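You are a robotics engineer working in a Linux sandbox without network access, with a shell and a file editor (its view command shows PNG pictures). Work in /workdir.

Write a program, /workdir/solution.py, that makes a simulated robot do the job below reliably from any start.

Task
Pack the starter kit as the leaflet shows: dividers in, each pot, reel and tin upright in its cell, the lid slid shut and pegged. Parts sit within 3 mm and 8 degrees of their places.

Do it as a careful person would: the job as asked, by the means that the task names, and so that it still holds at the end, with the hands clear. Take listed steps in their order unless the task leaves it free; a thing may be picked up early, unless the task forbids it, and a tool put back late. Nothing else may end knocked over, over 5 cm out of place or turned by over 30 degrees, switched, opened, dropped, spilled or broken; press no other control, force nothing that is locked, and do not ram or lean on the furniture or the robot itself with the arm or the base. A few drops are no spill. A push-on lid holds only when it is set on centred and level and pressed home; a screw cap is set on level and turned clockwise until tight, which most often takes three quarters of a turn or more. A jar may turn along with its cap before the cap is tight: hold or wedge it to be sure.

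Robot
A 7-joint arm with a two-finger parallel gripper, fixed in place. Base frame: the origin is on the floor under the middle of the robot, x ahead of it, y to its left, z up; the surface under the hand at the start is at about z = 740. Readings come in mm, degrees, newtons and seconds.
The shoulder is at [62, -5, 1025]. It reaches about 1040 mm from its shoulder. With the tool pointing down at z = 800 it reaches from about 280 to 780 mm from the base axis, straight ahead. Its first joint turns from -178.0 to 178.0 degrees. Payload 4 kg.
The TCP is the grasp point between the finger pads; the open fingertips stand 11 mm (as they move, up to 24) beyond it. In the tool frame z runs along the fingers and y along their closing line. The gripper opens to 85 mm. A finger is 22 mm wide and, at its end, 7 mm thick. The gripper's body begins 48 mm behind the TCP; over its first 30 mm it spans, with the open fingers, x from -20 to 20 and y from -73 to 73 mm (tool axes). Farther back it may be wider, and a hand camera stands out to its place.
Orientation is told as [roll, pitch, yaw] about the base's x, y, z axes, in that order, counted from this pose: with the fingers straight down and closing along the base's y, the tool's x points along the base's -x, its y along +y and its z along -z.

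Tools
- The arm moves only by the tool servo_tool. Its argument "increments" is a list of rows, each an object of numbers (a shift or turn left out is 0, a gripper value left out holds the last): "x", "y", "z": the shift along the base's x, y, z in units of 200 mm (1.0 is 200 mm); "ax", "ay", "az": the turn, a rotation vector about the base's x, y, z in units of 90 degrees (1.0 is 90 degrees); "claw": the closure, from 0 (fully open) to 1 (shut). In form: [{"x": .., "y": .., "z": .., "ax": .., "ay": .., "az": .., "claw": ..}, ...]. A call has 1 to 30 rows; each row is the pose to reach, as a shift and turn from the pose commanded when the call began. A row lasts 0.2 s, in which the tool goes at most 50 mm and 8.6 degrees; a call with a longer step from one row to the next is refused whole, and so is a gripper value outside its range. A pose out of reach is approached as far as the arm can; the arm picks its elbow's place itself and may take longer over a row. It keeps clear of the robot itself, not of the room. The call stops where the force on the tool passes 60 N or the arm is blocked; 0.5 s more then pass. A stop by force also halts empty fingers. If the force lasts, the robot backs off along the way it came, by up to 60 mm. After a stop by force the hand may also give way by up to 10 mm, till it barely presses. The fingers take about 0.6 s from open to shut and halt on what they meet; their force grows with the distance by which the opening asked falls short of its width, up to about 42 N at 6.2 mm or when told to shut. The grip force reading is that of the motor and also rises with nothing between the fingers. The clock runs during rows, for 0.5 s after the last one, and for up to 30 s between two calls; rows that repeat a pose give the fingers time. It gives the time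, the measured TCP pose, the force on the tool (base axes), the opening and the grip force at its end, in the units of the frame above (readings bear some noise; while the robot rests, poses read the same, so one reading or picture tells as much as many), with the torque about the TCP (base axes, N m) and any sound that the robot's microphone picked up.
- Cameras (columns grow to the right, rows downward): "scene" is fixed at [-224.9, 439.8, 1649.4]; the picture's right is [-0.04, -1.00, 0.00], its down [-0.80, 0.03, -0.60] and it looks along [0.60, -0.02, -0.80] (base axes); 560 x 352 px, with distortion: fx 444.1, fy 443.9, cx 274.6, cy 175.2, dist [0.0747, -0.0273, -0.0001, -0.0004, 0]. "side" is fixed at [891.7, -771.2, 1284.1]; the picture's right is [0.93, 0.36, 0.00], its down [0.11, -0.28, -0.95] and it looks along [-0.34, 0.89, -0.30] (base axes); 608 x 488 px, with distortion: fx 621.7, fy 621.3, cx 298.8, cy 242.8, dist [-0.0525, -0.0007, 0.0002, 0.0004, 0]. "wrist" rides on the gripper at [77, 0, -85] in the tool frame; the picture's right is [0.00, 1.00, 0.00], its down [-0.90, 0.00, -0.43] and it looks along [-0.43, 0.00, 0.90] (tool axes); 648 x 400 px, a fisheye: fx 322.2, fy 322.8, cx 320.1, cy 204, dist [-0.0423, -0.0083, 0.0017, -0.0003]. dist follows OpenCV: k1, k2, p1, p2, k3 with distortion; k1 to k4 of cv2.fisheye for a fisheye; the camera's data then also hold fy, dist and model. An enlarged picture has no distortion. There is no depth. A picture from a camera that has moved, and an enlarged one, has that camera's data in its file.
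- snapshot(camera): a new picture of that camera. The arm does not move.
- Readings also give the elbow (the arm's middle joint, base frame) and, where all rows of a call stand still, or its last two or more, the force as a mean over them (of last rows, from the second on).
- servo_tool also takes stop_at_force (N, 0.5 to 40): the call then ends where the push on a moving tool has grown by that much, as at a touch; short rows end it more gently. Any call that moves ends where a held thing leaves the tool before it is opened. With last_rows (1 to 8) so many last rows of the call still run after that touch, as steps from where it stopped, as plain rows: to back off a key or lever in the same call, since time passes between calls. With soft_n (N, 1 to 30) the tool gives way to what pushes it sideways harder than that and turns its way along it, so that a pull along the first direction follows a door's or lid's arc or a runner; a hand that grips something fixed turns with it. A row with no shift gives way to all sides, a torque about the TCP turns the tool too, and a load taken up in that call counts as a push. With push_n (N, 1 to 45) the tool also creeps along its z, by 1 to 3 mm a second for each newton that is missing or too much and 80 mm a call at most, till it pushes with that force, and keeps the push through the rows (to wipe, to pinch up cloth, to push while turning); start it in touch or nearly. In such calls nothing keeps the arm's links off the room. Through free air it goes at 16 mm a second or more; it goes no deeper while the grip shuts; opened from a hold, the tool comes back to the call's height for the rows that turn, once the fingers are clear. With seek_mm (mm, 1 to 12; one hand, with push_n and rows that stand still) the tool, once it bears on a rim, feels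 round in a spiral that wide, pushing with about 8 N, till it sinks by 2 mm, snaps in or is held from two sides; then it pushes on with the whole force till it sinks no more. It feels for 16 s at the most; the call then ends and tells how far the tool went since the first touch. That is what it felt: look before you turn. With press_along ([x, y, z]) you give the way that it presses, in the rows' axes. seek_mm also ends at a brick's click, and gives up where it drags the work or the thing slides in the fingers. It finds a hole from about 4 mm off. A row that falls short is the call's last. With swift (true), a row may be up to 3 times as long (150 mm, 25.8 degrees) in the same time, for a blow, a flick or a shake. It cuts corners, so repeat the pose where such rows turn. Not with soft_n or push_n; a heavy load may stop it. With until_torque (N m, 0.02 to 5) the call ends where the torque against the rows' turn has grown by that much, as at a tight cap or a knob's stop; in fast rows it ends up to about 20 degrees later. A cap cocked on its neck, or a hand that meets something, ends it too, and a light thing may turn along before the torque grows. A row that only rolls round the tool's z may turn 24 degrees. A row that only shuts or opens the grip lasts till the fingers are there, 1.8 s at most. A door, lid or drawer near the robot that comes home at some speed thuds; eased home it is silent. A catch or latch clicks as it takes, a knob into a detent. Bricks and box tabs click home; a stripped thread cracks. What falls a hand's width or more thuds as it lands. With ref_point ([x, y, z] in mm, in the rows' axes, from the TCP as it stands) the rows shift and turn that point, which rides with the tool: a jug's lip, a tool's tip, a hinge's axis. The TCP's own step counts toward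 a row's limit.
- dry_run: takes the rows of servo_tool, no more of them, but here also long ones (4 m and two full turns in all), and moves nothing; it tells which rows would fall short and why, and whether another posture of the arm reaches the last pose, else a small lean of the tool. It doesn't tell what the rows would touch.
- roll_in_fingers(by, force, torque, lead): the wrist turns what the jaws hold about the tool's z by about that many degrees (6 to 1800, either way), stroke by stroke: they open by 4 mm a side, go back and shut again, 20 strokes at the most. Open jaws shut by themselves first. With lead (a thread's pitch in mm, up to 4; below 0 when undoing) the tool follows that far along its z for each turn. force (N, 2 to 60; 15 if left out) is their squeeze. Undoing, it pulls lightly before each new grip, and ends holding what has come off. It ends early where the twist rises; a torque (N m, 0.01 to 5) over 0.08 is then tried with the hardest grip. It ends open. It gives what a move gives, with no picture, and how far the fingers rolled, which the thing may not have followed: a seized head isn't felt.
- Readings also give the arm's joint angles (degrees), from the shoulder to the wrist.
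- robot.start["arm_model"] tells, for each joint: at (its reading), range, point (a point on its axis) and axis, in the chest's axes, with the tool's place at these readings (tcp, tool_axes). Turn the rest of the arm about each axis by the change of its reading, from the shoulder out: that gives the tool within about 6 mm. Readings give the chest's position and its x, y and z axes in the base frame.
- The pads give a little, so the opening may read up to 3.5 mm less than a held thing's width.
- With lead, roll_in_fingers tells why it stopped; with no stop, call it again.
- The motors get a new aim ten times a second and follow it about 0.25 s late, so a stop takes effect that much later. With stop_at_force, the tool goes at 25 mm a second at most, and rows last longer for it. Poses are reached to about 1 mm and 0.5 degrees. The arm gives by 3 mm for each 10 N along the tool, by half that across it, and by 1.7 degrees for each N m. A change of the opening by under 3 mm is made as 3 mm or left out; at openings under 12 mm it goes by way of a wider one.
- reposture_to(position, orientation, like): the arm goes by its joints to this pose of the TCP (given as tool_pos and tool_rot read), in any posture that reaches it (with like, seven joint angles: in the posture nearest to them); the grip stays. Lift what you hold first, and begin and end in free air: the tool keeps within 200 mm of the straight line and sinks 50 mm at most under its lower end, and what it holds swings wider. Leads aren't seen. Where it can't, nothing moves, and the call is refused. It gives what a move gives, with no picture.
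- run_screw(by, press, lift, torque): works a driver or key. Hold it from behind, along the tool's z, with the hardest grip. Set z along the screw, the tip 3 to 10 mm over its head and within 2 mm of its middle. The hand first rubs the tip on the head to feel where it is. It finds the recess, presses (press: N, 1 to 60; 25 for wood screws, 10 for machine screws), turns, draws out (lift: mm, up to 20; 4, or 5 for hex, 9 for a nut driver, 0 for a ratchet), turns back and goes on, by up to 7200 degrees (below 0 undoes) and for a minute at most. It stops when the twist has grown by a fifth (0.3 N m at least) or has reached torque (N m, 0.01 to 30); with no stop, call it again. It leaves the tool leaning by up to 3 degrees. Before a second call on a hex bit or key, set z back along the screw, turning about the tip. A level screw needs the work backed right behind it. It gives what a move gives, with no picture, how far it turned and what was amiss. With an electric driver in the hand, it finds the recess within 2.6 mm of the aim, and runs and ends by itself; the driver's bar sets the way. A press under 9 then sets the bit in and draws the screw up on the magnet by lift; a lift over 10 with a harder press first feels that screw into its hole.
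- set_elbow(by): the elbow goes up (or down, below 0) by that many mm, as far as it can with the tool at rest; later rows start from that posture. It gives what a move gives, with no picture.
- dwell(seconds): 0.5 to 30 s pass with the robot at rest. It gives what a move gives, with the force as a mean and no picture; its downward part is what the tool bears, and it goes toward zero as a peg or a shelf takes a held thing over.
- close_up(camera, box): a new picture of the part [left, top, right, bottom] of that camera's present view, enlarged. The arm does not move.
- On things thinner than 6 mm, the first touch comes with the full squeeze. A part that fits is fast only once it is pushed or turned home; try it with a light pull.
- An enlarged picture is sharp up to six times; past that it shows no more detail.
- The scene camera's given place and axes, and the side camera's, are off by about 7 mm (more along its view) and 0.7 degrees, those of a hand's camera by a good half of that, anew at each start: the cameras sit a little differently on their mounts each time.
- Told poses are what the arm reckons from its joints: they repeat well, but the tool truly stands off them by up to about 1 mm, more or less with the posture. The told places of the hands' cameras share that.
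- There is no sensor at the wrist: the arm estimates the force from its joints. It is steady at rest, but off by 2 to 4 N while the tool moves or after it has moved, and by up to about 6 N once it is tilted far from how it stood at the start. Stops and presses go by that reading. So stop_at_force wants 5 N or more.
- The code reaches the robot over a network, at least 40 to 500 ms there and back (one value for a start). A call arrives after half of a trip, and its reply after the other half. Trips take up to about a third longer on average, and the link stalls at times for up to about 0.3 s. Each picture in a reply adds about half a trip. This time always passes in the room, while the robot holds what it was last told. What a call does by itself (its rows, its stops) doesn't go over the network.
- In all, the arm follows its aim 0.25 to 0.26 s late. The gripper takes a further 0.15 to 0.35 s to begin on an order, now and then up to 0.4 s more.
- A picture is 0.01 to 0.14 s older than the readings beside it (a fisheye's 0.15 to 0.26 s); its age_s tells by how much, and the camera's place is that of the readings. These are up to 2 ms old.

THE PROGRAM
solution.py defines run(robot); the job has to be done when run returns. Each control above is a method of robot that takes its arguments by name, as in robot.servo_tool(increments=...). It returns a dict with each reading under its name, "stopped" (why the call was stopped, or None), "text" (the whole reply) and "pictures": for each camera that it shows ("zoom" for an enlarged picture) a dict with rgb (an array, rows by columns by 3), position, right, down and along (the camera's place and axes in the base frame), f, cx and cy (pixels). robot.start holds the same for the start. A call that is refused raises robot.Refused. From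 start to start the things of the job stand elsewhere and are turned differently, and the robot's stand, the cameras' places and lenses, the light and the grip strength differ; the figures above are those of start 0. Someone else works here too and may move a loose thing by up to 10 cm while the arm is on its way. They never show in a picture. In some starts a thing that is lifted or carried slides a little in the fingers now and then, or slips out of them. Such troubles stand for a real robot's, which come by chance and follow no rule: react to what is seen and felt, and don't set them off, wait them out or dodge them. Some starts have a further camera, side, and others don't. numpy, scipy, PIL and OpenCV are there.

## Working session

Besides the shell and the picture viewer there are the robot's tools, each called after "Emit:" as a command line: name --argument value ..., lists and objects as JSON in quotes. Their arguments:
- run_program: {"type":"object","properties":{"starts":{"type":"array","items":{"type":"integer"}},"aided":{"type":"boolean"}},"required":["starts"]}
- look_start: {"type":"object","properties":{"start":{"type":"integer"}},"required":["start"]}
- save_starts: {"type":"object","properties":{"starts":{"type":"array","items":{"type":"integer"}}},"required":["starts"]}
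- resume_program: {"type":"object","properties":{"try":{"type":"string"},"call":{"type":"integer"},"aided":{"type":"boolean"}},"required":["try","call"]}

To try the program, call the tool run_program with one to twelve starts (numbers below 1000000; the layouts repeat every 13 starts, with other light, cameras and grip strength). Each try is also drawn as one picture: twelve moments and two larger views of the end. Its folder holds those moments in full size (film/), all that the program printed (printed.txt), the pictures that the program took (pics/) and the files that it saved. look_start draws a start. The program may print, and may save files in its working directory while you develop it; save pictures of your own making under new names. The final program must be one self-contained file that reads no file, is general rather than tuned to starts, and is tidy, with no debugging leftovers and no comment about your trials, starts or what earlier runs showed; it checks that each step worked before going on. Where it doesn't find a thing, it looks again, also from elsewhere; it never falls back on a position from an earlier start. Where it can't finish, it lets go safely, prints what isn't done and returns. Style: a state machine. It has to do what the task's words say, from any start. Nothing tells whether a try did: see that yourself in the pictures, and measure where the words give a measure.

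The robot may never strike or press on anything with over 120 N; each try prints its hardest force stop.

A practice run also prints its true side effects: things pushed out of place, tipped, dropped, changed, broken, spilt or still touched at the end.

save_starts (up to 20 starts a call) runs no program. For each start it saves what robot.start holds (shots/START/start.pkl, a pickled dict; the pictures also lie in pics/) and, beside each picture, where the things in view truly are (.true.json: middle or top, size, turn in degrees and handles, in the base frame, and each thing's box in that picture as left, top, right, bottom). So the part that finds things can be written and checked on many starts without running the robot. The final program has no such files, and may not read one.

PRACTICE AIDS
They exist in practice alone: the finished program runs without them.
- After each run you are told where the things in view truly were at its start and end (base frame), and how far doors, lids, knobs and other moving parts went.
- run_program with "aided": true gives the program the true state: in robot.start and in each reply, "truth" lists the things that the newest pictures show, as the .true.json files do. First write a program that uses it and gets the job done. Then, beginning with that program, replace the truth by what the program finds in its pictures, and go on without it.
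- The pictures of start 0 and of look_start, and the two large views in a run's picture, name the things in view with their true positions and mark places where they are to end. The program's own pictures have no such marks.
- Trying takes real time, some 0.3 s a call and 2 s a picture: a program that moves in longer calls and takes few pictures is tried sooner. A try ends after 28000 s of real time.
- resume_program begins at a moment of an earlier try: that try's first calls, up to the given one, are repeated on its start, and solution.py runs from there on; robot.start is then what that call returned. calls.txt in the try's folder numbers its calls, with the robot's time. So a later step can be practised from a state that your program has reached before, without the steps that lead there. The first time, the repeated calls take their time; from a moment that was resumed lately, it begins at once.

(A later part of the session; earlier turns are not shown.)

```bash
cd /workdir && cat src/d_view.py src/e_shapes.py
```

```text
# ---------------------------------------------------------------- pictures

TABLE = 740.0
CAMERA = Pose((77, 0, -85), turn(-25.5 * Y) @ turn(90 * Z))


def overshoot(beyond):
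    """Distance to a body (below 0 inside it), from the distances beyond its faces."""
    return np.linalg.norm(np.maximum(beyond, 0), axis=-1) + np.minimum(beyond.max(-1), 0)


class Solid:
    """A cuboid between two corners of a frame."""

    def __init__(self, low, high, pose=Pose()):
        self.low, self.high, self.pose = np.array(low, float), np.array(high, float), pose

    def placed(self, pose):
        return Solid(self.low, self.high, pose @ self.pose)

    def hides(self, eye, points, slack=0.3):
        """For each point: does the cuboid lie between it and the eye?"""
        into = self.pose.inv()
        eye, rays = into(eye), into(points) - into(eye)
        rays = np.where(np.abs(rays) < 1e-9, 1e-9, rays)
        a, b = (self.low + slack - eye) / rays, (self.high - slack - eye) / rays
        enter, leave = np.minimum(a, b).max(-1), np.maximum(a, b).min(-1)
        return (enter < leave) & (enter < 1) & (leave > 0)

    def distance(self, points):
        local = self.pose.inv()(points)
        return overshoot(np.maximum(self.low - local, local - self.high))


class Column:
    """A cylinder that stands on the origin of a frame."""

    def __init__(self, radius, height, pose=Pose()):
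        self.radius, self.height, self.pose = radius, height, pose

    def placed(self, pose):
        return Column(self.radius, self.height, pose @ self.pose)

    def distance(self, points):
        local = self.pose.inv()(points)
        return overshoot(np.stack([np.hypot(local[..., 0], local[..., 1]) - self.radius,
                                   np.abs(local[..., 2] - self.height / 2) - self.height / 2], -1))


def finger_solids(opening):
    tip, half = tip_length(opening), opening / 2
    parts = [((-12.5, half - 1.5, tip - 39), (12.5, half + 9, tip + 1.5)),
             ((-9, half, tip - 39), (9, half + 15, tip - 3)),
             ((-15, half / 2 - 2, tip - 55), (15, half + 24, tip - 36)),
             ((-21, 0, -70), (21, max(half + 34, 66), tip - 52))]
    return [Solid(low, high, level((0, 0, 0), yaw)) for low, high in parts for yaw in (0, 180)]


class View:
    """An enlarged picture of the hand camera. Its colours are scaled so that the table is grey."""

    def __init__(self, picture, hand, opening):
        left, _, right = np.linalg.svd(np.c_[picture["right"], picture["down"], picture["along"]])
        self.told = self.camera = Pose(picture["position"], left @ right)
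        self.focal, self.centre = picture["f"], np.array([picture["cx"], picture["cy"]])
        self.image = picture["rgb"].astype(np.float32)
        self.hand = hand
        self.fingers = [solid.placed(hand) for solid in finger_solids(opening)]

    def table_colour(self):
        pixels = self.image.reshape(-1, 3)[::7]
        green = pixels[(pixels[:, 1] > 1.08 * pixels[:, 0]) & (pixels[:, 1] > 0.95 * pixels[:, 2])
                       & (pixels[:, 1] > 60) & (pixels[:, 1] < 250)]
        return green / green[:, 1:2]

    def balance(self, table_colour):
        self.image /= table_colour.astype(np.float32)

    def correct(self, mount):
        self.camera = self.told.nudged(mount)

    def project(self, points, camera=None):
        local = (camera or self.camera).inv()(points)
        return self.centre + self.focal * local[..., :2] / np.maximum(local[..., 2:], 1e-3)

    def rays(self, pixels):
        flat = (np.asarray(pixels, float) - self.centre) / self.focal
        return unit(np.concatenate([flat, np.ones_like(flat[..., :1])], -1) @ self.camera.R.T)

    def sees(self, points, solids=(), border=3):
        pixels = self.project(points)
        seen = ((pixels > border) & (pixels < np.array(self.image.shape[1::-1]) - 1 - border)).all(-1)
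        for solid in [*self.fingers, *solids]:
            seen[seen] = ~solid.hides(self.camera.p, points[seen])
        return seen

    def sample(self, pixels):
        grid = np.clip(pixels, -1e4, 1e4).astype(np.float32)
        return cv2.remap(self.image, grid, None, cv2.INTER_LINEAR, borderMode=cv2.BORDER_REPLICATE)


# What changes from the inner side of an edge to its outer side, as weights of red, green and blue.
ANY = (0.0, 0.0, 0.0)
DARKER = (-0.33, -0.33, -0.33)
LIGHTER = (0.33, 0.33, 0.33)
GREENER = (-1.0, 1.0, 0.0)
BLUER = (-0.7, 0.0, 0.7)


def edge(a, b, outward, change, spacing=4.0):
    """Sample points of a straight edge: rows of place, direction, outward direction and change."""
    a, b = np.array(a, float), np.array(b, float)
    count = max(3, int(np.linalg.norm(b - a) / spacing))
    places = a + np.outer((np.arange(count) + 0.5) / count, b - a)
    return np.c_[places, np.tile([*unit(b - a), *outward, *change], (count, 1))]


def ring(centre, radius, change, count=36):
    out = np.array([direction(angle) for angle in np.arange(count) * 360 / count])
    return np.c_[centre + radius * out, np.cross(Z, out), out, np.tile(change, (count, 1))]


class Sighting:
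    """The contrast across the visible edges of a shape in one view, around where they are expected."""

    def __init__(self, view, shape, pose, reach, solids=()):
        rows = shape.edges(pose.inv()(view.camera.p))
        solids = [*solids, *(solid.placed(pose) for solid in shape.solids)]
        rows = rows[view.sees(pose(rows[:, :3]), solids)]
        self.view, self.places, self.rows = view, rows[:, :3], rows
        if not len(rows):
            return
        self.pixels = view.project(pose(self.places))
        along = unit(view.project(pose(self.places + 0.1 * rows[:, 3:6])) - self.pixels)
        outward = view.project(pose(self.places + 0.1 * rows[:, 6:9])) - self.pixels
        self.normals = along[:, ::-1] * [-1, 1]
        self.normals *= np.where((self.normals * outward).sum(1) < 0, -1, 1)[:, None]
        self.scale = view.focal / np.median(view.camera.inv()(pose(self.places))[:, 2])
        blur = float(np.clip(0.18 * self.scale, 0.8, 2.0))
        self.offsets = np.arange(-1, 1.001, 1 / np.ceil(2 * (reach * self.scale + 3 * blur)))
        self.offsets *= len(self.offsets) // 2 / 2
        across = self.pixels[:, None] + self.offsets[:, None] * self.normals[:, None]
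        colours = np.mean([view.sample(across + k * blur * along[:, None]) for k in range(-2, 3)], 0)
        slope = gaussian_filter1d(colours, 2 * blur, axis=1, order=1, mode="nearest") * 7 * blur
        slope /= gaussian_filter1d(colours.mean(2), 10 * blur, axis=1, mode="nearest")[..., None] + 15
        grey = slope.mean(2, keepdims=True)
        plain = np.linalg.norm(0.3 * grey + (slope - grey), axis=2)
        change = rows[:, None, 9:]
        self.contrast = np.where(change.any(2), (slope * change).sum(2), plain)

    def match(self, spread):
        """Per sample: the best edge's offset in pixels, and a weight from 0 (none found) to 1."""
        c = self.contrast
        peaks = np.where((c[:, 1:-1] > c[:, :-2]) & (c[:, 1:-1] >= c[:, 2:]), c[:, 1:-1], 0).clip(0)
        near = np.exp(-0.5 * (self.offsets[1:-1] / (spread * self.scale + 0.5)) ** 2)
        best = (peaks * near).argmax(1) + 1
        index = np.arange(len(c))
        before, top, after = (c[index, best + k] for k in (-1, 0, 1))
        fine = 0.25 * (before - after) / np.minimum(before - 2 * top + after, -1e-9)
        weight = np.clip((peaks[index, best - 1] - 0.025) / 0.075, 0, 1)
        return self.offsets[best] + fine.clip(-0.5, 0.5), weight


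FLAT = (0, 1, 5)
UPRIGHT = (0, 1)
FREE = (0, 1, 2, 3, 4, 5)
MOUNT_STIFFNESS = np.array([0.3, 0.3, 0.3, 20.0, 20.0, 20.0])


def fit(shape, pose, views, free=FLAT, reach=6.0, solids=(), mount=None):
    """Moves the shape along the free ones of its six axes till its edges lie on those in the views.

    Returns the pose and the share of its edges that were found. A mount that is given is fitted too.
    """
    free, share = list(free), 0.0
    spreads = [reach / 2 ** k for k in range(6) if reach / 2 ** k > 0.6] + [0.6, 0.4]
    for spread in spreads:
        sightings = [Sighting(view, shape, pose, 2 * spread, solids) for view in views]
        sightings = [s for s in sightings if len(s.places) > 3]
        if not sightings:
            return pose, 0.0
        matches = [s.match(spread) for s in sightings]
        weights = np.concatenate([weight for _, weight in matches])

        def moved(x):
            six = np.zeros(6)
            six[free] = x[:len(free)]
            return pose.nudged(six)

        def misses(x):
            """In mm, across the edges."""
            parts = []
            for s, (offset, _) in zip(sightings, matches):
                camera = None if mount is None else s.view.told.nudged(mount + x[len(free):])
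                shift = s.view.project(moved(x)(s.places), camera) - s.pixels
                parts.append(((shift * s.normals).sum(1) - offset) / s.scale)
            return np.concatenate(parts)

        stiffness, pull = np.full(len(free), 0.02), np.zeros(len(free))
        if mount is not None:
            stiffness, pull = np.r_[stiffness, MOUNT_STIFFNESS], np.r_[pull, MOUNT_STIFFNESS * mount]
        x = np.zeros(len(pull))
        miss = misses(x)
        if len(x):
            slopes = np.array([misses(step) - miss for step in 0.01 * np.eye(len(x))]).T / 0.01
            for width in spread * np.array([2, 1, 0.7, 0.5, 0.35, 0.35]):
                weighted = slopes.T * weights / (1 + ((miss + slopes @ x) / width) ** 2) ** 2
                x = -np.linalg.solve(weighted @ slopes + np.diag(stiffness), weighted @ miss + pull)
        tolerance = np.concatenate([np.full(len(s.places), 0.3 + 0.7 / s.scale) for s in sightings])
        share = float(np.mean(weights * (np.abs(misses(x)) < tolerance)))
        pose = moved(x)
        if mount is not None:
            mount += x[len(free):]
            for view in views:
                view.correct(mount)
    return pose, share


# ---------------------------------------------------------------- the parts

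def outline(solid, eye, change, crease=None, spacing=4.0):
    """The edges round a cuboid as seen from the eye; with crease also those within its outline."""
    rows, corners = [], np.array([solid.low, solid.high])
    for (a, b, c), high_b, high_c in itertools.product(((0, 1, 2), (1, 0, 2), (2, 0, 1)), (0, 1), (0, 1)):
        ends = corners.copy()
        ends[:, b], ends[:, c] = corners[high_b, b], corners[high_c, c]
        faces = [np.eye(3)[b] * (2 * high_b - 1), np.eye(3)[c] * (2 * high_c - 1)]
        shown = [face for face in faces if face @ (eye - ends[0]) > 0]
        hidden = [face for face in faces if face @ (eye - ends[0]) <= 0]
        gap = min(spacing, (ends[1, a] - ends[0, a]) / 5)
        if len(shown) == 1:
            rows.append(edge(*ends, hidden[0], change, gap))
        elif len(shown) == 2 and crease is not None and shown[1][2] > 0:
            rows.append(edge(*ends, shown[0], crease, gap))
    return rows


def round_outline(radius, low, high, eye, change):
    """The outline of a cylinder about z as seen from the eye."""
    rows = []
    for z, outer in ((low, eye[2] < low), (high, eye[2] > high)):
        rim = ring(z * Z, radius, change, 48)
        facing = (rim[:, 6:9] * (eye - rim[:, :3])).sum(1) > 0
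        rows.append(rim[facing != outer])
    if np.hypot(*eye[:2]) > 1.3 * radius:
        spread = np.degrees(np.arccos(radius / np.hypot(*eye[:2])))
        for out in (direction(heading(eye) + spread), direction(heading(eye) - spread)):
            rows.append(edge(radius * out + low * Z, radius * out + high * Z, out, change, 2.0))
    return rows


class Box:
    """Origin on the table under its middle; x points to the open end with the peg hole."""
    RIM, LEDGE, FLOOR = 63.0, 52.0, 8.0
    HOLE = np.array([110.5, 0.0, LEDGE])
    solids = [Solid((-121.5, 52, 0), (95.5, 61, RIM)), Solid((-121.5, -61, 0), (95.5, -52, RIM)),
              Solid((90, 56, 0), (121.5, 61, RIM)), Solid((90, -61, 0), (121.5, -56, RIM)),
              Solid((-121.5, -61, 0), (-116.5, 61, RIM)), Solid((-121.5, -61, 0), (-112.5, 61, LEDGE)),
              Solid((99.5, -61, 0), (121.5, 61, LEDGE))]

    @classmethod
    def edges(cls, eye):
        rows = [edge((-121.5, -58, cls.RIM), (-121.5, 58, cls.RIM), -X, GREENER if eye[0] > -121 else DARKER),
                edge((-116.5, -50, cls.RIM), (-116.5, 50, cls.RIM), X, DARKER, 8),
                edge((-112.5, -50, cls.LEDGE), (-112.5, 50, cls.LEDGE), X, DARKER),
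                edge((99.5, -50, cls.LEDGE), (99.5, 50, cls.LEDGE), -X, DARKER),
                edge((121.5, -53, cls.LEDGE), (121.5, 53, cls.LEDGE), X, GREENER if eye[0] < 121 else DARKER)]
        for side in (1, -1):
            rows.append(edge((-113, side * 52, cls.RIM), (92, side * 52, cls.RIM), -side * Y, DARKER, 6))
            if side * eye[1] < 60:
                rows.append(edge((-118, side * 61, cls.RIM), (118, side * 61, cls.RIM), side * Y, GREENER))
        return np.vstack(rows)


class Divider:
    """Origin in the middle of its lower edge; x runs along it. The long one has notches on top."""
    HEIGHT = 28.0
    centre = 14 * Z

    def __init__(self, length, notches=(), change=GREENER):
        self.length, self.notches, self.change = length, notches, change
        self.bulk = Solid((-length / 2, -2, 0), (length / 2, 2, self.HEIGHT))
        self.solids = [self.bulk]

    def over_wood(self):
        return Divider(self.length, self.notches, ANY)

    def edges(self, eye):
        rows = np.vstack(outline(self.bulk, eye, self.change, self.change))
        for x in self.notches:
            rows = rows[(np.abs(rows[:, 0] - x) > 6) | (rows[:, 2] < 20)]
        return rows


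class Pot:
    """A pot, reel or tin. Origin in the middle of its foot."""
    RADIUS = 19.0
    centre = 20 * Z
    solids = []

    def __init__(self, height, rounding):
        self.height, self.rounding = height, rounding
        self.bulk = Column(self.RADIUS, height)

    def edges(self, eye):
        return np.vstack(round_outline(self.RADIUS, self.rounding, self.height - self.rounding, eye, ANY))


class Lid:
    """Origin in the middle of its underside; x points to the end with the ring."""
    KNOB = Solid((-24, -6.3, 4), (24, 6.3, 22.5))
    bulk = Solid((-119, -55.5, 0), (119, 55.5, 5))
    centre = 14 * Z
    solids = [KNOB]

    @classmethod
    def edges(cls, eye):
        rows = outline(cls.KNOB, eye, GREENER) + [ring((108, 0, 4), 7, BLUER, 16)]
        for inset, change in ((0, LIGHTER), (2.8, DARKER)):
            nose, tail, side = -113 + inset, 119 - inset, 54.5 - inset
            rows += [edge((nose, -50, 4), (nose, 50, 4), -X, change),
                     edge((tail, -50, 4), (tail, 50, 4), X, change),
                     edge((-108, side, 4), (114, side, 4), Y, change),
                     edge((-108, -side, 4), (114, -side, 4), -Y, change)]
        return np.vstack(rows)


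class Peg:
    """Origin on the top of its head; z runs along the shaft."""
    bulk = Column(8, 32)
    centre = 7 * Z
    solids = []

    @classmethod
    def edges(cls, eye):
        return np.vstack(round_outline(8, 1.2, 14, eye, BLUER))


class Part:
    """A thing to pack. home is its place in the box, pose where it was last seen (None if lost)."""

    def __init__(self, name, shape, home):
        self.name, self.shape, self.home = name, shape, home
        self.pose, self.packed = None, False


def kit_parts():
    """The parts and their places, in the order of the leaflet."""
    parts = [Part("long divider", Divider(211, (-54, 0, 54)), level((-6.5, 0, Box.FLOOR)))]
    parts += [Part("short divider", Divider(103), level((x, 0, Box.FLOOR), 90)) for x in (-60.5, -6.5, 47.5)]
    rows = {27: ("red pot", "yellow pot", "green pot", "purple pot"),
            -27: ("pink pot", "white reel", "blue reel", "clasp tin")}
    for y, names in rows.items():
        for x, name in zip((-87.5, -33.5, 20.5, 74.5), names):
            shape = Pot(38, 1.5) if "tin" in name else Pot(40, 0 if "reel" in name else 1.2)
            parts.append(Part(name, shape, level((x, y, Box.FLOOR))))
    return parts + [Part("lid", Lid, level((2.5, 0, Box.LEDGE))),
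                    Part("peg", Peg, Pose(Box.HOLE + 18 * Z, turn(180 * X)))]
```

```bash
cd /workdir && cat src/f_scene.py src/h_hand.py src/i_job.py
```

```text
# ---------------------------------------------------------------- what is known of the table

RACK = Solid((-40, -70, 0), (40, 70, 13))
PEG_BLOCK = Solid((-20, -20, 0), (20, 20, 22))
LEAFLET = Solid((-210, 0, 0), (210, 297, 1), Pose(R=turn(63 * X)))


def hand_balls(opening):
    """The hand as rows of a point in the tool frame and a radius."""
    tip, half = tip_length(opening), opening / 2
    finger = [(x, half + y, tip - z, 0) for x in (-11, 0, 11) for y in (0, 7.5) for z in (0, 12, 24, 37)]
    finger += [(x, half + 13, tip - z, 0) for x in (-7.3, 0, 7.3) for z in (6, 16, 26, 37)]
    finger += [(x, y, z, 13) for x in (-7, 7) for y, z in
               ((half + 10, tip - 50), (half / 2 + 36, tip / 2 - 52), (half / 4 + 50, -62))]
    body = [(0, 0, -z, 41) for z in (88, 120)] + [(0, 0, -z, 48) for z in (160, 200, 250, 310)]
    body += [(89, y, -95, 25) for y in (-12, 12)] + [(66, y, -150, 27) for y in (-22, 22)]
    body += [(-41, y, -z, 20) for y in (-12, 12) for z in (90, 110)]
    return np.vstack([finger, np.array(finger) * [1, -1, 1, 1], body])


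def load_balls(shape, grip):
    """A held part as balls in the tool frame."""
    bulk = shape.bulk
    if isinstance(bulk, Column):
        points = [bulk.radius * direction(angle) + z * Z for angle in range(0, 360, 45) for z in (0, bulk.height)]
    else:
        spans = [np.linspace(low, high, 2 + int((high - low) / 25)) for low, high in zip(bulk.low, bulk.high)]
        points = list(itertools.product(*spans))
    return np.c_[grip(points), np.zeros(len(points))]


class Scene:
    """Where the things were last seen."""

    def __init__(self):
        self.parts = kit_parts()
        self.box = self.rack = self.peg_block = self.leaflet = None
        self.walls = []

    def move_box(self, pose):
        for part in self.parts:
            if part.packed:
                part.pose = pose @ self.box.inv() @ part.pose
        self.box = pose

    def obstacles(self, but=(), box=None):
        """All known bodies but those of the given parts; with box, as if the box stood there."""
        box = box or self.box
        bodies = list(self.walls)
        for solid, pose in ((RACK, self.rack), (PEG_BLOCK, self.peg_block), (LEAFLET, self.leaflet)):
            if pose is not None:
                bodies.append(solid.placed(pose))
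        if box is not None and Box not in but:
            bodies += [solid.placed(box) for solid in Box.solids]
        for part in self.parts:
            if part.pose is not None and part not in but and not (part.packed and Box in but):
                pose = box @ self.box.inv() @ part.pose if part.packed else part.pose
                bodies += [part.shape.bulk.placed(pose)] + [Lid.KNOB.placed(pose)] * (part.shape is Lid)
        return bodies


def clearance(poses, balls, bodies):
    """For each pose of the hand, the least gap between its balls and the bodies or the table."""
    points = np.array([pose(balls[:, :3]) for pose in poses])
    gaps = np.where(balls[:, 3] > 0, points[..., 2] - TABLE, np.inf)
    for body in bodies:
        gaps = np.minimum(gaps, body.distance(points))
    return (gaps - balls[:, 3]).min(1)


# ---------------------------------------------------------------- moving, looking and gripping

CRUISE = 865.0
WIDE = (124, 0, 524, 300)
NEAR = (144, 0, 504, 300)


class Hand:
    """The arm with its camera, in the scene: moves that keep clear, looks and grips."""

    def __init__(self, robot, scene):
        self.robot, self.scene, self.arm = robot, scene, Arm(robot)
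        self.mount = np.zeros(6)
        self.table_colour = None
        self.held = self.grip = None

    def picture(self, window=NEAR):
        reply = self.robot.close_up(camera="wrist", box=list(window))
        view = View(reply["pictures"]["zoom"], self.arm.pose, self.arm.width)
        view.correct(self.mount)
        if self.table_colour is not None:
            view.balance(self.table_colour)
        return view

    def balls(self, opening=None):
        balls = hand_balls(self.arm.width if opening is None else opening)
        return balls if self.held is None else np.vstack([balls, load_balls(self.held.shape, self.grip)])

    def rank(self, options, opening, but=(), want=8.0, least=1.0, box=None):
        """Sorts options of (cost, poses...) by room and ease; leaves out those that can't be taken."""
        options = [option for option in options if all(self.arm.reaches(pose) for pose in option[1:])]
        if not options:
            return []
        poses = [pose for option in options for pose in option[1:]]
        gaps = clearance(poses, hand_balls(opening), self.scene.obstacles([self.held, *but], box))
        gaps = gaps.reshape(len(options), -1).min(1)
        spin = self.arm.posture(self.arm.aim)[2]
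        costs = [option[0] - min(gap, want) + abs(self.arm.posture(option[1])[2] - spin) / 300
                 + max(0, abs(self.arm.posture(option[1])[2]) - 130) / 30 for option, gap in zip(options, gaps)]
        return [options[index] for index in np.argsort(costs) if gaps[index] >= least]

    def choose(self, what, options, opening, **rules):
        ranked = self.rank(options, opening, **rules)
        if not ranked:
            raise Trouble(f"no room or reach to {what}")
        return ranked[0][1:]

    def lifted(self, pose, height):
        """The pose at this height or above, drawn in as far as the arm's reach asks."""
        pose = pose.at_height(max(height, pose.p[2]))
        while self.arm.posture(pose)[0] > 724:
            pose = pose.shifted(-4 * direction(self.arm.azimuth(pose.p)))
        return pose

    def travel(self, goal, opening=None, height=CRUISE):
        """Goes up, round and down to the goal on the lowest way that keeps clear of all known things."""
        arm = self.arm
        balls = self.balls(max(arm.width, opening or 0))
        bodies = self.scene.obstacles([self.held])
        ways = []
        for rise, radius in itertools.product((0, 30, 80, 160), (None, 560, 460)):
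            first, last = self.lifted(arm.aim, height + rise), self.lifted(goal, height + rise)
            stops = [first, last]
            if radius:
                stops[1:1] = [pose.shifted(min(0, radius - arm.radius(pose.p)) * direction(arm.azimuth(pose.p)))
                              for pose in (first, last)]
            across = [pose for a, b in zip(stops, stops[1:]) for pose in arm.steps(a, b, 40, polar=True)]
            gaps = clearance(across, balls, bodies)
            gap = min(gaps.min(), 15) - 50 * any(arm.posture(pose)[0] < 240 for pose in across)
            ways.append((gap, first, across))
            if gap >= min(15, gaps[0] - 1, gaps[-1] - 1) > 5:
                ways = ways[-1:]
                break
        gap, first, across = max(ways, key=lambda way: way[0])
        if gap < 2:
            raise Trouble("no free way")
        if opening is not None:
            self.go(first)
        self.must(arm.follow(arm.steps(arm.aim, first, 25) + across + arm.steps(across[-1], goal, 25), opening))
        if abs(arm.joints[2]) > 25:
            arm.raise_elbow()
        if np.linalg.norm(arm.pose.p - goal.p) > 6 or np.linalg.norm(turn_vector(arm.pose.R @ goal.R.T)) > 4:
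            arm.aim = arm.pose
            raise Trouble("the arm fell short of its goal")
        arm.settle()

    def must(self, arrived):
        self.check_hold()
        if not arrived:
            raise Trouble(f"stopped on the way: {self.arm.stopped}")

    def check_hold(self):
        if self.held is not None and (self.arm.width < self.held_width - 2.5
                                      or "left the tool" in (self.arm.stopped or "")):
            part, self.held = self.held, None
            part.pose = None
            raise Trouble(f"the {part.name} slipped out of the fingers")

    def go(self, *goals, step=20.0):
        self.must(self.arm.line(*goals, step=step))

    def feel(self, *goals, force=8.0, step=5.0):
        """Goes through the goals slowly. True if it met something on the way."""
        arrived = self.arm.line(*goals, step=step, stop_at_force=force)
        self.check_hold()
        return not arrived

    def look_at(self, point, distance, yaws=range(0, 360, 30)):
        """Takes a picture of the point from as straight above it as the arm can."""
        sight = CAMERA(distance * unit(np.array([0, -0.17, 1])))
        options = [(abs(tilt - 10) / 5, Pose(point - hand_axes(yaw, tilt) @ sight, hand_axes(yaw, tilt)))
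                   for yaw in yaws for tilt in range(-20, 70, 10)]
        self.travel(*self.choose("look", options, self.arm.width, want=25, least=12))
        return self.picture()

    def take(self, part, grasp, width):
        """From above the grasp: goes down to it and grips the part."""
        if self.feel(grasp, force=10, step=8):
            raise Trouble(f"met something on the way down to the {part.name}")
        self.arm.open_to(0)
        if not width - 3.5 < self.arm.width < width + 2:
            raise Trouble(f"the fingers did not close on the {part.name}")
        self.held, self.held_width, self.grip = part, self.arm.width, self.arm.pose.inv() @ part.pose
        across = self.grip(part.shape.centre)[1]
        self.grip = self.grip.shifted(-across * Y)

    def holding_at(self, pose):
        """The pose of the hand that brings the held part to this pose."""
        return pose @ self.grip.inv()

    def release(self, opening):
        part, self.held = self.held, None
        part.pose = self.arm.pose @ self.grip
        self.arm.open_to(opening)

    def touch_down(self, pose, force):
        """Presses down with the fingertips at the pose, from just above. Returns by how much they stay above it."""
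        self.go(pose.raised(8))
        if not self.feel(pose.raised(-6), force=force, step=2):
            return -6.0
        return self.arm.pose.p[2] - pose.p[2]


# ---------------------------------------------------------------- the job

class Job:
    def __init__(self, robot):
        self.robot, self.scene = robot, Scene()
        self.hand = Hand(robot, self.scene)
        self.arm = self.hand.arm
        camera = robot.start["pictures"]["scene"]
        watched = camera["position"] + camera["along"] * (TABLE - camera["position"][2]) / camera["along"][2]
        self.middle = self.arm.azimuth(watched)

    def sweep(self):
        arm, hand = self.arm, self.hand
        azimuths = self.middle + np.array([-39, -13, 13, 39])
        if arm.azimuth(arm.pose.p) > self.middle:
            azimuths = azimuths[::-1]
        views = []
        for azimuth in azimuths:
            pose = Pose(arm.around(535, azimuth, 1100), hand_axes(azimuth - 180, 22))
            if hand.table_colour is None and not views:
                arm.unwind(pose)
            else:
                hand.travel(pose, height=1000)
            views.append(hand.picture(WIDE))
        if hand.table_colour is None:
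            hand.table_colour = np.median(np.vstack([view.table_colour() for view in views]), 0)
            for view in views:
                view.balance(hand.table_colour)
        return views

    def calibrate(self):
        """Finds how the camera sits on the hand, from the box seen from several sides."""
        hand, scene = self.hand, self.scene
        views = []
        facing = self.arm.azimuth(scene.box.p) - 180
        for turned, x, y, z in ((0, 0, 0, 190), (-100, 50, 0, 150), (-50, -70, 20, 130),
                                (40, 70, -20, 130), (100, -50, 0, 150), (100, 60, 0, 120)):
            options = [(abs(more) / 5 + back / 10, Pose(scene.box((x, y, z)) + back * direction(facing),
                                                        hand_axes(facing + turned + more)))
                       for more in (0, -20, 20, -40, 40) for back in (0, 30, 60, 100)]
            hand.travel(*hand.choose("look at the box", options, FULL_OPENING, want=25, least=12))
            views.append(hand.picture())
        mount = hand.mount.copy()
        pose, _ = fit(Box, scene.box, views, reach=14, mount=mount)
        shares = [fit(Box, pose, [view], free=(), reach=0.5)[1] for view in views]
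        print('calib', mount, np.round(shares, 2).tolist(), err(pose, 'kit box'))
        if min(shares) < 0.55:
            raise Trouble("the box was not where it had been seen")
        hand.mount = mount
        scene.move_box(pose)

    def measure_box(self, view):
        held = [] if self.hand.held is None else self.hand.held.shape.solids
        solids = [solid.placed(self.arm.pose @ self.hand.grip) for solid in held]
        pose, share = fit(Box, self.scene.box, [view], reach=5, solids=solids)
        print('box', '%.2f' % share, (self.scene.box.inv() @ pose).p[:2].round(2).tolist(), round(wrap(pose.yaw - self.scene.box.yaw), 2))
        if share < 0.5:
            raise Trouble("the box was not where it had been seen")
        self.scene.move_box(pose)

    def pack_divider(self, part):
        hand, scene, arm = self.hand, self.scene, self.arm
        half, short = part.shape.length / 2, not part.shape.notches
        wall = (Box.RIM if short else Box.LEDGE) - Box.FLOOR
        grip = Pose((15 * short, 0, 9.5 + tip_length(4)), hand_axes(180))
        ends = [level((0, 0, 0), yaw) for yaw in (0, 180)]

        def grasp():
            part.pose = part.pose @ min(ends, key=lambda end: abs(wrap((part.pose @ end @ grip).yaw - hover.yaw)))
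            return part.pose @ grip

        hover, _ = hand.choose("take the divider", [(0, (part.pose @ end @ grip).raised(45), part.pose @ end @ grip)
                                                    for end in ends], 18, but=[part])
        hand.travel(hover, opening=18)
        part.pose, share = fit(part.shape, part.pose, [hand.picture()], reach=6)
        print('divider', '%.2f' % share, err(part.pose, part.name))
        if share < 0.5:
            raise Trouble("the divider was not where it had been seen")
        hand.go(grasp().raised(28))
        hand.take(part, grasp(), 4)
        hand.go(arm.aim.raised(20), step=8)
        hand.go(arm.aim.raised(25))
        print(' grip', hand.grip.p, turn_vector(hand.grip.R @ grip.R), arm.width)
        g, share = fit(part.shape, arm.pose @ hand.grip, [hand.picture()], free=FREE, reach=3)
        d = hand.grip.inv() @ arm.pose.inv() @ g
        print(' in hand', '%.2f' % share, d.p.round(2).tolist(), turn_vector(d.R).round(2).tolist())

        def at(shift, height, pitch):
            """The hand's pose with the divider's leading lower corner shifted along its slot, at this height."""
            corner = Pose((half + shift, 0, height), turn(pitch * Y)) @ Pose((-half, 0, 0))
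            return hand.holding_at(scene.box @ part.home @ end @ corner)

        options = []
        for end in ends:
            options.append((0, at(0, 70, 0), at(0, 0, 0)))
        hover, _ = hand.choose("reach into the box", options, 18, least=-3)
        end = ends[[option[1] is hover for option in options].index(True)]
        hand.travel(hover)
        view = hand.picture()
        self.measure_box(view)
        g, share = fit(part.shape.over_wood(), arm.pose @ hand.grip, [view], free=FREE, reach=3)
        d = hand.grip.inv() @ arm.pose.inv() @ g
        print(' in hand', '%.2f' % share, d.p.round(2).tolist(), turn_vector(d.R).round(2).tolist())
        pitch = np.degrees(4.5 / half)

        def rep(tag):
            q = (scene.box @ part.home @ end).inv() @ arm.pose @ hand.grip
            print('  ', tag, q.p.round(2).tolist(), turn_vector(q.R).round(2).tolist(), 'f', (scene.box @ part.home @ end).R.T @ arm.force, Spy.me.state['moment'], (arm.stopped or '')[:30])
        hand.go(at(-2.5, wall + 6, pitch)); rep('hover')
        hand.feel(at(-2.5, wall - 4.5, pitch), step=3); rep('low end')
        hand.go(at(1.2, wall - 4.5, pitch), step=2); rep('touch')
        hand.go(at(1.2, wall - 4.5, 0), step=1); rep('level')
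        hand.feel(at(0.2, wall - 9, 0), at(0.2, -1.5, 0), force=10, step=3); rep('down')
        hand.release(16)
        hand.go(arm.aim.raised(60))
        part.packed = True
        self.measure_box(hand.picture())
        print('result', inbox(part))
```

```bash
cd /workdir && cat dev/spy.py dev/drive.py dev/load.py dev/lib.py
```

```text
import pickle, time, traceback, builtins
np.set_printoptions(suppress=True, precision=1, linewidth=220)
LOG = open('log.txt', 'w')
class Spy:
    me = None
    def __init__(s, robot):
        s.r = robot; s.start = robot.start; s.Refused = robot.Refused; s.truth = robot.start.get('truth', []); s.last = robot.start
        s.pics = []; s.tag = ''; s.n = 0; Spy.me = s; s.state = robot.start
    def __getattr__(s, n):
        def f(**k):
            r = getattr(s.r, n)(**k); s.truth = r.get('truth', s.truth); s.last = r; s.n += 1
            if 'tool_pos' in r: s.state = r
            for cam, p in r.get('pictures', {}).items():
                s.pics.append(dict(n=s.n, tag=s.tag, cam=cam, pic={a: b for a, b in p.items() if a != 'rgb'}, truth=s.truth,
                                   **{a: s.state[a] for a in ('tool_pos', 'tool_rot', 'width', 'time_s')}))
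                pickle.dump(s.pics, open('pics.pkl', 'wb'))
            return r
        return f
def print(*a):
    s = Spy.me
    LOG.write(('[%d %.0fs] ' % (s.n, s.state['time_s']) if s else '') + ' '.join(map(str, a)) + '\n'); LOG.flush()
def true(name): return [t for t in Spy.me.truth if name in t['name']]

def tpose(t): return level([*t['centre'][:2], t['foot_top_z'][0]], t['yaw'])
def nearest(pose, name):
    ts = true({'peg': 'locking'}.get(name, name.split()[0] if 'divider' not in name and name != 'kit box' else name))
    return min(ts, key=lambda t: np.linalg.norm(np.array(t['centre']) - pose.p)) if ts else None
def err(pose, name):
    t = nearest(pose, name)
    return '' if t is None else 'err %s %.1f' % ((pose.p - tpose(t).p), wrap(pose.yaw - t['yaw'], 180))
JOB = None
def inbox(part):
    b = true('kit box'); t = nearest(JOB.scene.box @ part.home, part.name)
    if not b or t is None: return ''
    return '%s at %s yaw %.0f tilt %s z %s' % (part.name, (JOB.scene.box.inv()(t['centre']) - part.home.p)[:2], wrap(t['yaw'] - b[0]['yaw'] - part.home.yaw, 180), t['tilt'], t['foot_top_z'])
def from_truth(job):
    sc = job.scene; sc.box = tpose(true('kit box')[0]); shorts = true('short')
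    for p in sc.parts:
        t = shorts.pop(0) if p.name == 'short divider' else nearest(Pose(), p.name); p.pose = tpose(t)
    sc.rack = sc.parts[0].pose.at_height(TABLE); sc.rack = Pose((sc.parts[0].pose.p + sc.parts[1].pose.p) / 2, sc.rack.R).at_height(TABLE)
def run(robot):
    global JOB
    robot = Spy(robot); JOB = job = Job(robot)
    try:
        robot.tag = 'survey'; job.sweep(); from_truth(job)
        robot.tag = 'calib'
        try: job.calibrate()
        except Trouble: from_truth(job); job.calibrate()
        for p in job.scene.parts[:4]:
            robot.tag = p.name; job.pack_divider(p)
    except Exception: print(traceback.format_exc())
import pickle,glob,cv2,numpy as np
np.set_printoptions(suppress=True,precision=2,linewidth=200)
def load(run):
    M=pickle.load(open(f'{run}/pics.pkl','rb'))
    fs=[f for f in sorted(glob.glob(f'{run}/pics/*.png'),key=lambda f:int(f.split('/')[-1].split('_')[0])) if not f.split('/')[-1].startswith('000')]
    assert len(fs)>=len(M),(len(fs),len(M))
    for m,f in zip(M,fs): m['file']=f
    return M
def rgb(m): return cv2.imread(m['file'])[:,:,::-1].copy()
import glob as _g
for _f in sorted(_g.glob('/workdir/src/[a-g]_*.py')): exec(compile(open(_f).read(),_f,'exec'))
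exec(open('/workdir/dev/load.py').read())
def hand(m): return Pose(m['tool_pos'],Rotation.from_euler('xyz',m['tool_rot'],degrees=True).as_matrix()@FINGERS_DOWN)
def view(m,col=None,mount=None):
    v=View(dict(m['pic'],rgb=rgb(m)),hand(m),m['width']); v.raw=rgb(m); v.m=m
    if col is not None: v.balance(col)
    if mount is not None: v.correct(mount)
    return v
def tru(m,name,k=0): return [t for t in m['truth'] if name in t['name']][k]
def tpose(t): return level([*t['centre'][:2],t['foot_top_z'][0]],t['yaw'])
def draw(v,shape,pose,solids=(),im=None,gain=1.0):
    im=np.clip(255*(v.raw[:,:,::-1]/255.*gain)**0.8,0,255).astype(np.uint8).copy() if im is None else im
    s=Sighting(v,shape,pose,1.2,solids)
    if len(s.places):
        off,w=s.match(0.5)
        for p,o,k in zip(s.pixels,off,w):
            good=k>0.5 and abs(o)<0.3*s.scale+0.7
            cv2.circle(im,(int(p[0]*16),int(p[1]*16)),16,(255,255,0) if good else (255,0,255),-1,cv2.LINE_AA,4)
    return im
def sheet(ims,cols,sc=1,out='/workdir/v/m.png'):
    ims=[cv2.resize(i,None,fx=sc,fy=sc,interpolation=cv2.INTER_AREA if sc<1 else cv2.INTER_CUBIC) for i in ims]
    H=max(i.shape[0] for i in ims);W=max(i.shape[1] for i in ims);M=np.zeros(((len(ims)+cols-1)//cols*H,cols*W,3),np.uint8)
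    for k,i in enumerate(ims): M[k//cols*H:k//cols*H+i.shape[0],k%cols*W:k%cols*W+i.shape[1]]=i
    cv2.imwrite(out,M)
class Geo:
    """regress edge offsets on outward and z shifts per edge group"""
    def __init__(s): s.d={}
    def add(s,v,shape,P,key,solids=()):
        g=Sighting(v,shape,P,1.5,solids)
        if not len(g.places): return
        off,w=g.match(0.7)
        a=((v.project(P(g.places+0.1*g.rows[:,6:9]))-g.pixels)*g.normals).sum(1)*10/g.scale
        b=((v.project(P(g.places+0.1*Z))-g.pixels)*g.normals).sum(1)*10/g.scale
        for row,o,k,aa,bb in zip(g.rows,off/g.scale,w,a,b): s.d.setdefault(key(row),[]).append((o,k,aa,bb))
    def show(s):
        for k,v in sorted(s.d.items(),key=str):
            v=np.array(v); g=v[v[:,1]>.5]
            if len(g)<10: print(k,len(v),'few'); continue
            x=least_squares(lambda x:np.r_[g[:,2:]@x-g[:,0],x[1]*.2],[0,0],loss='cauchy',f_scale=.2)
            print(k,len(v),'found %.2f'%(len(g)/len(v)),'med %.2f'%np.median(g[:,0]),'out,dz',x.x,'res %.2f'%np.median(np.abs(x.fun)))
def linekey(row): return ('x %.1f z %.1f'%(row[0],row[2]) if abs(row[6])>.99 else 'y %.1f z %.1f'%(row[1],row[2]) if abs(row[7])>.99 else 'ring z %.1f'%row[2])+' c%.1f'%row[9]
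```

View /workdir/start0/pics/000_scene.png

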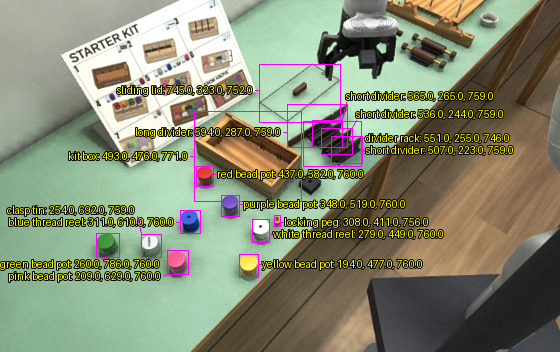

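```bash
cd /workdir && ls runs | tail -30; ls runs/010_start3; cat runs/010_start3/log.txt; cat dev/t5.py; cat dev/t4.py
```

```text
004_start5
005_start5
006_start5
007_start0
007_start11
007_start13
007_start2
007_start3
007_start5
007_start6
007_start7
008_start13
008_start2
008_start6
008_start7
009_start26
009_start27
009_start28
009_start29
009_start30
009_start31
009_start32
009_start33
009_start34
009_start35
009_start36
009_start38
010_start3
010_start5
010_start7
calls.txt
film
film.png
log.txt
pics
pics.pkl
printed.txt
solution.py
[23 42s] calib [ 0.1 -0.5 -1.8  0.1  0.2 -0.4] [0.96, 0.8, 0.81, 0.89, 0.98, 0.75] err [-0.2 -0.1  0. ] 0.0
[26 48s] divider 0.90 err [-0.5 -0.4  0. ] -0.6
[31 54s]  grip [-0.1  0.  33.9] [-0.2 -0.2  0.2] 4.0
[32 54s]  in hand 0.93 [1.53, 0.09, -1.91] [0.86, 6.03, 0.26]
[34 58s] box 0.79 [-0.18, -0.16] -0.08
[34 58s]  in hand 0.98 [0.69, 0.02, -1.51] [-0.05, 0.36, 0.01]
[35 59s]    hover [-2.68, -0.68, 54.53] [-0.21, 2.3, -0.07] f [ 0.7 -0.1  0. ] [0.02, 0.08, -0.11] 
[36 60s]    low end [-2.43, 0.49, 44.13] [0.09, 2.6, -0.07] f [ 0.3  0.8 -0.9] [-0.05, 0.13, 0.11] 
[37 62s]    touch [0.07, -0.29, 44.54] [0.09, 2.8, -0.07] f [-2.3  1.2 -0.4] [-0.05, 0.09, 0.06] 
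[38 63s]    level [0.59, 0.08, 39.6] [-0.0, 0.0, -0.07] f [-1.1  0.7 -0.8] [0.04, 0.0, -0.06] 
[39 67s]    down [0.43, -0.2, -0.2] [0.0, -0.2, 0.03] f [ 0.4 -0.2  1.5] [-0.25, 0.12, -0.08] 
[42 70s] box 0.97 [0.35, 0.76] 0.08
[42 70s] result long divider at [-0.1 -1.5] yaw 0 tilt 0 z [748.0, 776.0]
[45 75s] divider 0.86 err [-0.  -0.8  0. ] -0.6
[50 81s]  grip [-15.1  -0.   33.7] [ 0.1  0.  -0. ] 4.0
[51 81s]  in hand 0.82 [1.92, 0.24, 3.58] [0.41, 0.88, -0.23]
[53 85s] box 0.96 [0.41, -0.61] 0.0
[53 85s]  in hand 0.93 [-0.44, -0.87, -2.93] [-0.08, -0.16, 0.82]
[54 86s]    hover [-2.39, -0.41, 65.75] [-0.1, 4.7, 0.12] f [ 0.4 -0.4  0. ] [-0.02, 0.24, -0.11] 
[55 88s]    low end [-2.67, -0.21, 54.95] [-0.0, 4.7, 0.11] f [-0.4  1.2 -0.4] [-0.03, -0.1, 0.0] 
[56 89s]    touch [1.32, -0.35, 55.41] [-0.0, 4.9, 0.11] f [-2.6  0.4  1.4] [0.16, -0.06, -0.08] 
[57 91s]    level [1.52, 0.0, 51.0] [-0.0, 0.0, 0.11] f [ 0.6 -0.  -1.1] [-0.02, 0.14, -0.09] 
[58 94s]    down [-0.09, -0.53, 17.93] [0.1, 0.1, 0.21] f [-1.5  0.8  1.4] [-0.04, -0.11, 0.09] stopped in row 15: the force o
[61 97s] box 0.97 [-0.7, -1.17] 0.69
[61 97s] result short divider at [-0.3 -1.1] yaw 0 tilt 0 z [748.0, 776.0]
[64 102s] divider 0.88 err [-0.1  0.9  0. ] -0.5
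[69 109s]  grip [-15.2  -0.   33.4] [ 0.2 -0.   0.1] 4.0
[70 109s]  in hand 0.88 [-1.31, 0.24, 2.12] [0.64, 3.12, -0.37]
[72 113s] box 0.93 [-0.69, 0.26] -0.02
[72 113s]  in hand 0.87 [-0.84, -0.79, 0.14] [0.19, 0.03, 0.7]
[73 114s]    hover [-2.17, 0.27, 66.06] [0.1, 4.7, -0.32] f [-0.  -0.6 -1.1] [0.02, 0.31, -0.12] 
[74 115s]    low end [-2.32, -0.18, 55.06] [0.1, 4.7, -0.22] f [ 1.6 -0.4  0.4] [-0.18, 0.42, 0.05] 
[75 116s]    touch [1.23, -0.01, 54.79] [0.1, 4.8, -0.22] f [ 0.1  0.8 -0.2] [-0.22, 0.06, 0.08] 
[76 118s]    level [1.39, 0.05, 50.65] [0.0, 0.2, -0.31] f [ 0.5 -0.2  0.6] [-0.1, 0.23, -0.14] 
[77 122s]    down [0.26, 0.46, -0.05] [-0.0, 0.2, -0.21] f [-0.7  0.6  2.7] [0.01, 0.15, 0.0] 
[80 125s] box 0.81 [0.72, -0.99] -0.01
[80 125s] result short divider at [-0.6  0.4] yaw 0 tilt 0 z [748.0, 776.0]
[83 131s] divider 0.88 err [-0.9 -0.4  0. ] -0.6
[88 137s]  grip [-15.1   0.   34.3] [-0.  -0.1  0. ] 4.0
[89 137s]  in hand 0.69 [-1.72, 0.27, 2.07] [0.62, 6.17, -0.22]
[91 141s] box 0.95 [0.01, 1.05] 0.12
[91 141s]  in hand 0.88 [-0.48, 1.28, 0.99] [1.26, 0.09, -1.06]
[92 142s]    hover [-2.04, 0.35, 65.64] [-0.1, 5.0, -0.03] f [-0.9 -0.3 -0.9] [0.22, 0.12, -0.1] 
[93 144s]    low end [-1.62, 0.2, 54.84] [-0.1, 5.0, -0.03] f [ 0.4 -0.1 -1.1] [-0.04, 0.22, 0.04] 
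[94 145s]    touch [1.07, -0.33, 55.17] [-0.1, 5.1, -0.03] f [-1.1 -0.8 -0.1] [0.06, 0.23, -0.01] 
[95 147s]    level [1.48, -0.07, 51.28] [0.0, 0.3, -0.13] f [-0.6  0.8  0.2] [-0.04, -0.07, 0.06] 
[96 151s]    down [0.34, 0.02, -0.15] [0.0, 0.2, -0.13] f [-0.4 -0.4  4.5] [0.1, 0.14, -0.06] 
[99 154s] box 1.00 [-0.45, -0.48] -0.12
[99 154s] result short divider at [ 0.3 -0.2] yaw 0 tilt 0 z [748.0, 776.0]
exec(open('/workdir/dev/lib.py').read())
M=load('runs/010_start7'); ims=[]
col=np.median(np.vstack([view(m).table_colour() for m in M if m['tag']=='survey']),0)
V=[view(m,col) for m in M if m['tag']=='calib']; mount=np.zeros(6); P,sh=fit(Box,tpose(tru(M[5],'kit box')),V,reach=12,mount=mount)
for m in [M[1],M[5]]+[m for m in M if m['n'] in(27,35)]:
    v=view(m,col,mount); g=np.stack(np.meshgrid(np.arange(648),np.arange(648)),-1); pts=v.camera.p+400*v.rays(g)
    hid=~v.sees(pts.reshape(-1,3),border=-5).reshape(648,648); im=v.raw[:,:,::-1].copy()
    cv2.drawContours(im,cv2.findContours(hid.astype(np.uint8),cv2.RETR_LIST,1)[0],-1,(0,0,255),1); ims.append(im[330:])
sheet(ims,2,1)
exec(open('/workdir/dev/lib.py').read())
import sys
ims=[]
for r,sel in (('runs/010_start7',(33,35,52,55)),('runs/010_start3',(34,51,53,91))):
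    M=load(r); col=np.median(np.vstack([view(m).table_colour() for m in M if m['tag']=='survey']),0)
    V=[view(m,col) for m in M if m['tag']=='calib']; mount=np.zeros(6); P,sh=fit(Box,tpose(tru(M[5],'kit box')),V,reach=12,mount=mount)
    for m in M:
        if m['n'] in sel:
            v=view(m,col,mount); Q,s=fit(Box,P,[v],reach=5); print(m['n'],s,(P.inv()@Q).p); ims.append(draw(v,Box,P,gain=1.3))
sheet(ims,4,0.75)
```

```bash
cd /workdir && cat runs/010_start7/log.txt | grep -v "hover\|touch\|level" | head -40; python dev/t4.py
```

```text
[24 43s] calib [-3.2 -6.2  4.3  0.3 -0.  -0. ] [0.97, 0.88, 0.97, 0.96, 0.83, 0.99] err [-0.4  0.3  0. ] -0.2
[27 49s] divider 0.85 err [-0.2  0.3  0. ] -0.4
[32 56s]  grip [-0.3  0.  34.5] [ 0.   0.  -0.1] 4.0
[33 56s]  in hand 0.90 [-0.56, 0.46, 2.51] [-0.79, 6.27, -0.75]
[35 61s] box 0.99 [0.32, 0.2] 0.01
[35 61s]  in hand 0.98 [-0.65, -0.27, 1.06] [-1.0, 0.85, -0.28]
[37 63s]    low end [-2.23, -0.13, 44.24] [-0.09, 2.3, -0.09] f [ 0.6 -2.1 -1.4] [-0.3, 0.09, 0.04] 
[40 70s]    down [-0.11, -0.41, -0.1] [-0.1, 0.2, 0.01] f [-1.4 -0.7  3.4] [0.1, 0.15, 0.15] 
[43 73s] box 1.00 [-0.01, 0.08] -0.04
[43 73s] result long divider at [0.3 0.5] yaw 0 tilt 0 z [748.0, 776.0]
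[46 79s] divider 0.95 err [-0.6 -0.2  0. ] -0.2
[51 86s]  grip [-15.    0.   34.1] [0.  0.2 0.1] 4.0
[52 86s]  in hand 0.87 [1.75, 0.28, 5.06] [-0.29, 1.01, 0.02]
[55 92s] box 0.91 [0.01, 3.87] 0.07
[55 92s]  in hand 0.98 [-0.06, -1.4, 1.18] [-0.01, 0.65, 1.49]
[57 95s]    low end [-1.81, -0.3, 58.35] [0.09, 4.7, 0.1] f [-1.6 -1.6  4.5] [0.11, -0.11, 0.02] 
[60 101s]    down [1.24, 0.04, 30.02] [0.1, -0.3, -0.09] f [ 1.8 -0.5  0.4] [-0.12, 0.22, 0.12] stopped in row 12: the force o
[63 104s] box 0.94 [0.25, 0.18] -0.02
[63 104s] result short divider at [0.3 1.9] yaw 0 tilt 34 z [748.0, 829.0]
[67 112s] divider 0.91 err [-1.   0.2  0. ] -0.0
[72 119s]  grip [-14.9   0.   33.7] [-0.1  0.3  0.1] 4.0
[73 119s]  in hand 0.93 [0.57, 0.01, 2.22] [-0.03, 0.93, -0.1]
[75 124s] box 0.96 [-0.52, -0.1] -0.06
[75 124s]  in hand 0.96 [-0.51, -1.51, 0.53] [-0.08, 0.62, 1.31]
[77 126s]    low end [-3.03, 0.05, 58.11] [-0.11, 4.9, 0.06] f [-0.6  0.7  4.6] [-0.27, 0.01, 0.02] 
[80 132s]    down [0.46, -0.07, 30.32] [0.0, -0.3, -0.05] f [ 1.1 -0.8 -1.2] [-0.04, 0.01, 0.1] stopped in row 12: the force o
[83 136s] box 0.99 [0.27, 0.16] 0.05
[83 136s] result short divider at [1.  1.3] yaw 0 tilt 34 z [748.0, 829.0]
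[86 142s] divider 0.87 err [-1.  1.  0.] 0.1
[91 149s]  grip [-14.4   0.   33.8] [-0.1  0.4 -0. ] 4.0
[92 149s]  in hand 0.91 [1.14, -0.11, 3.75] [-0.26, 0.84, -0.35]
[94 154s] box 0.95 [-0.05, -0.08] -0.02
[94 154s]  in hand 0.97 [-0.72, -1.86, 0.15] [-0.5, 0.39, 1.55]
[96 156s]    low end [-2.7, -0.4, 57.99] [-0.1, 4.6, 0.18] f [-2.8 -0.4  5.8] [0.16, -0.26, 0.01] 
[99 162s]    down [0.02, -0.13, 29.6] [-0.1, 0.0, -0.02] f [0.6 0.6 0.4] [-0.28, 0.09, 0.13] stopped in row 12: the force o
[102 166s] box 0.97 [-0.16, 0.07] 0.09
[102 166s] result short divider at [1.  1.5] yaw -1 tilt 34 z [748.0, 828.0]
33 0.0 [0. 0. 0.]
35 0.9711538461538461 [0.26 0.21 0.  ]
52 0.0 [0. 0. 0.]
55 0.9597303258568523 [ 0.22 -0.06  0.  ]
34 0.8518518518518519 [-0.16 -0.31  0.  ]
51 1.0 [0.12 0.53 0.  ]
53 0.9416249120125274 [0.56 0.06 0.  ]
91 0.9613600012173669 [-0.02 -0.85  0.  ]
```

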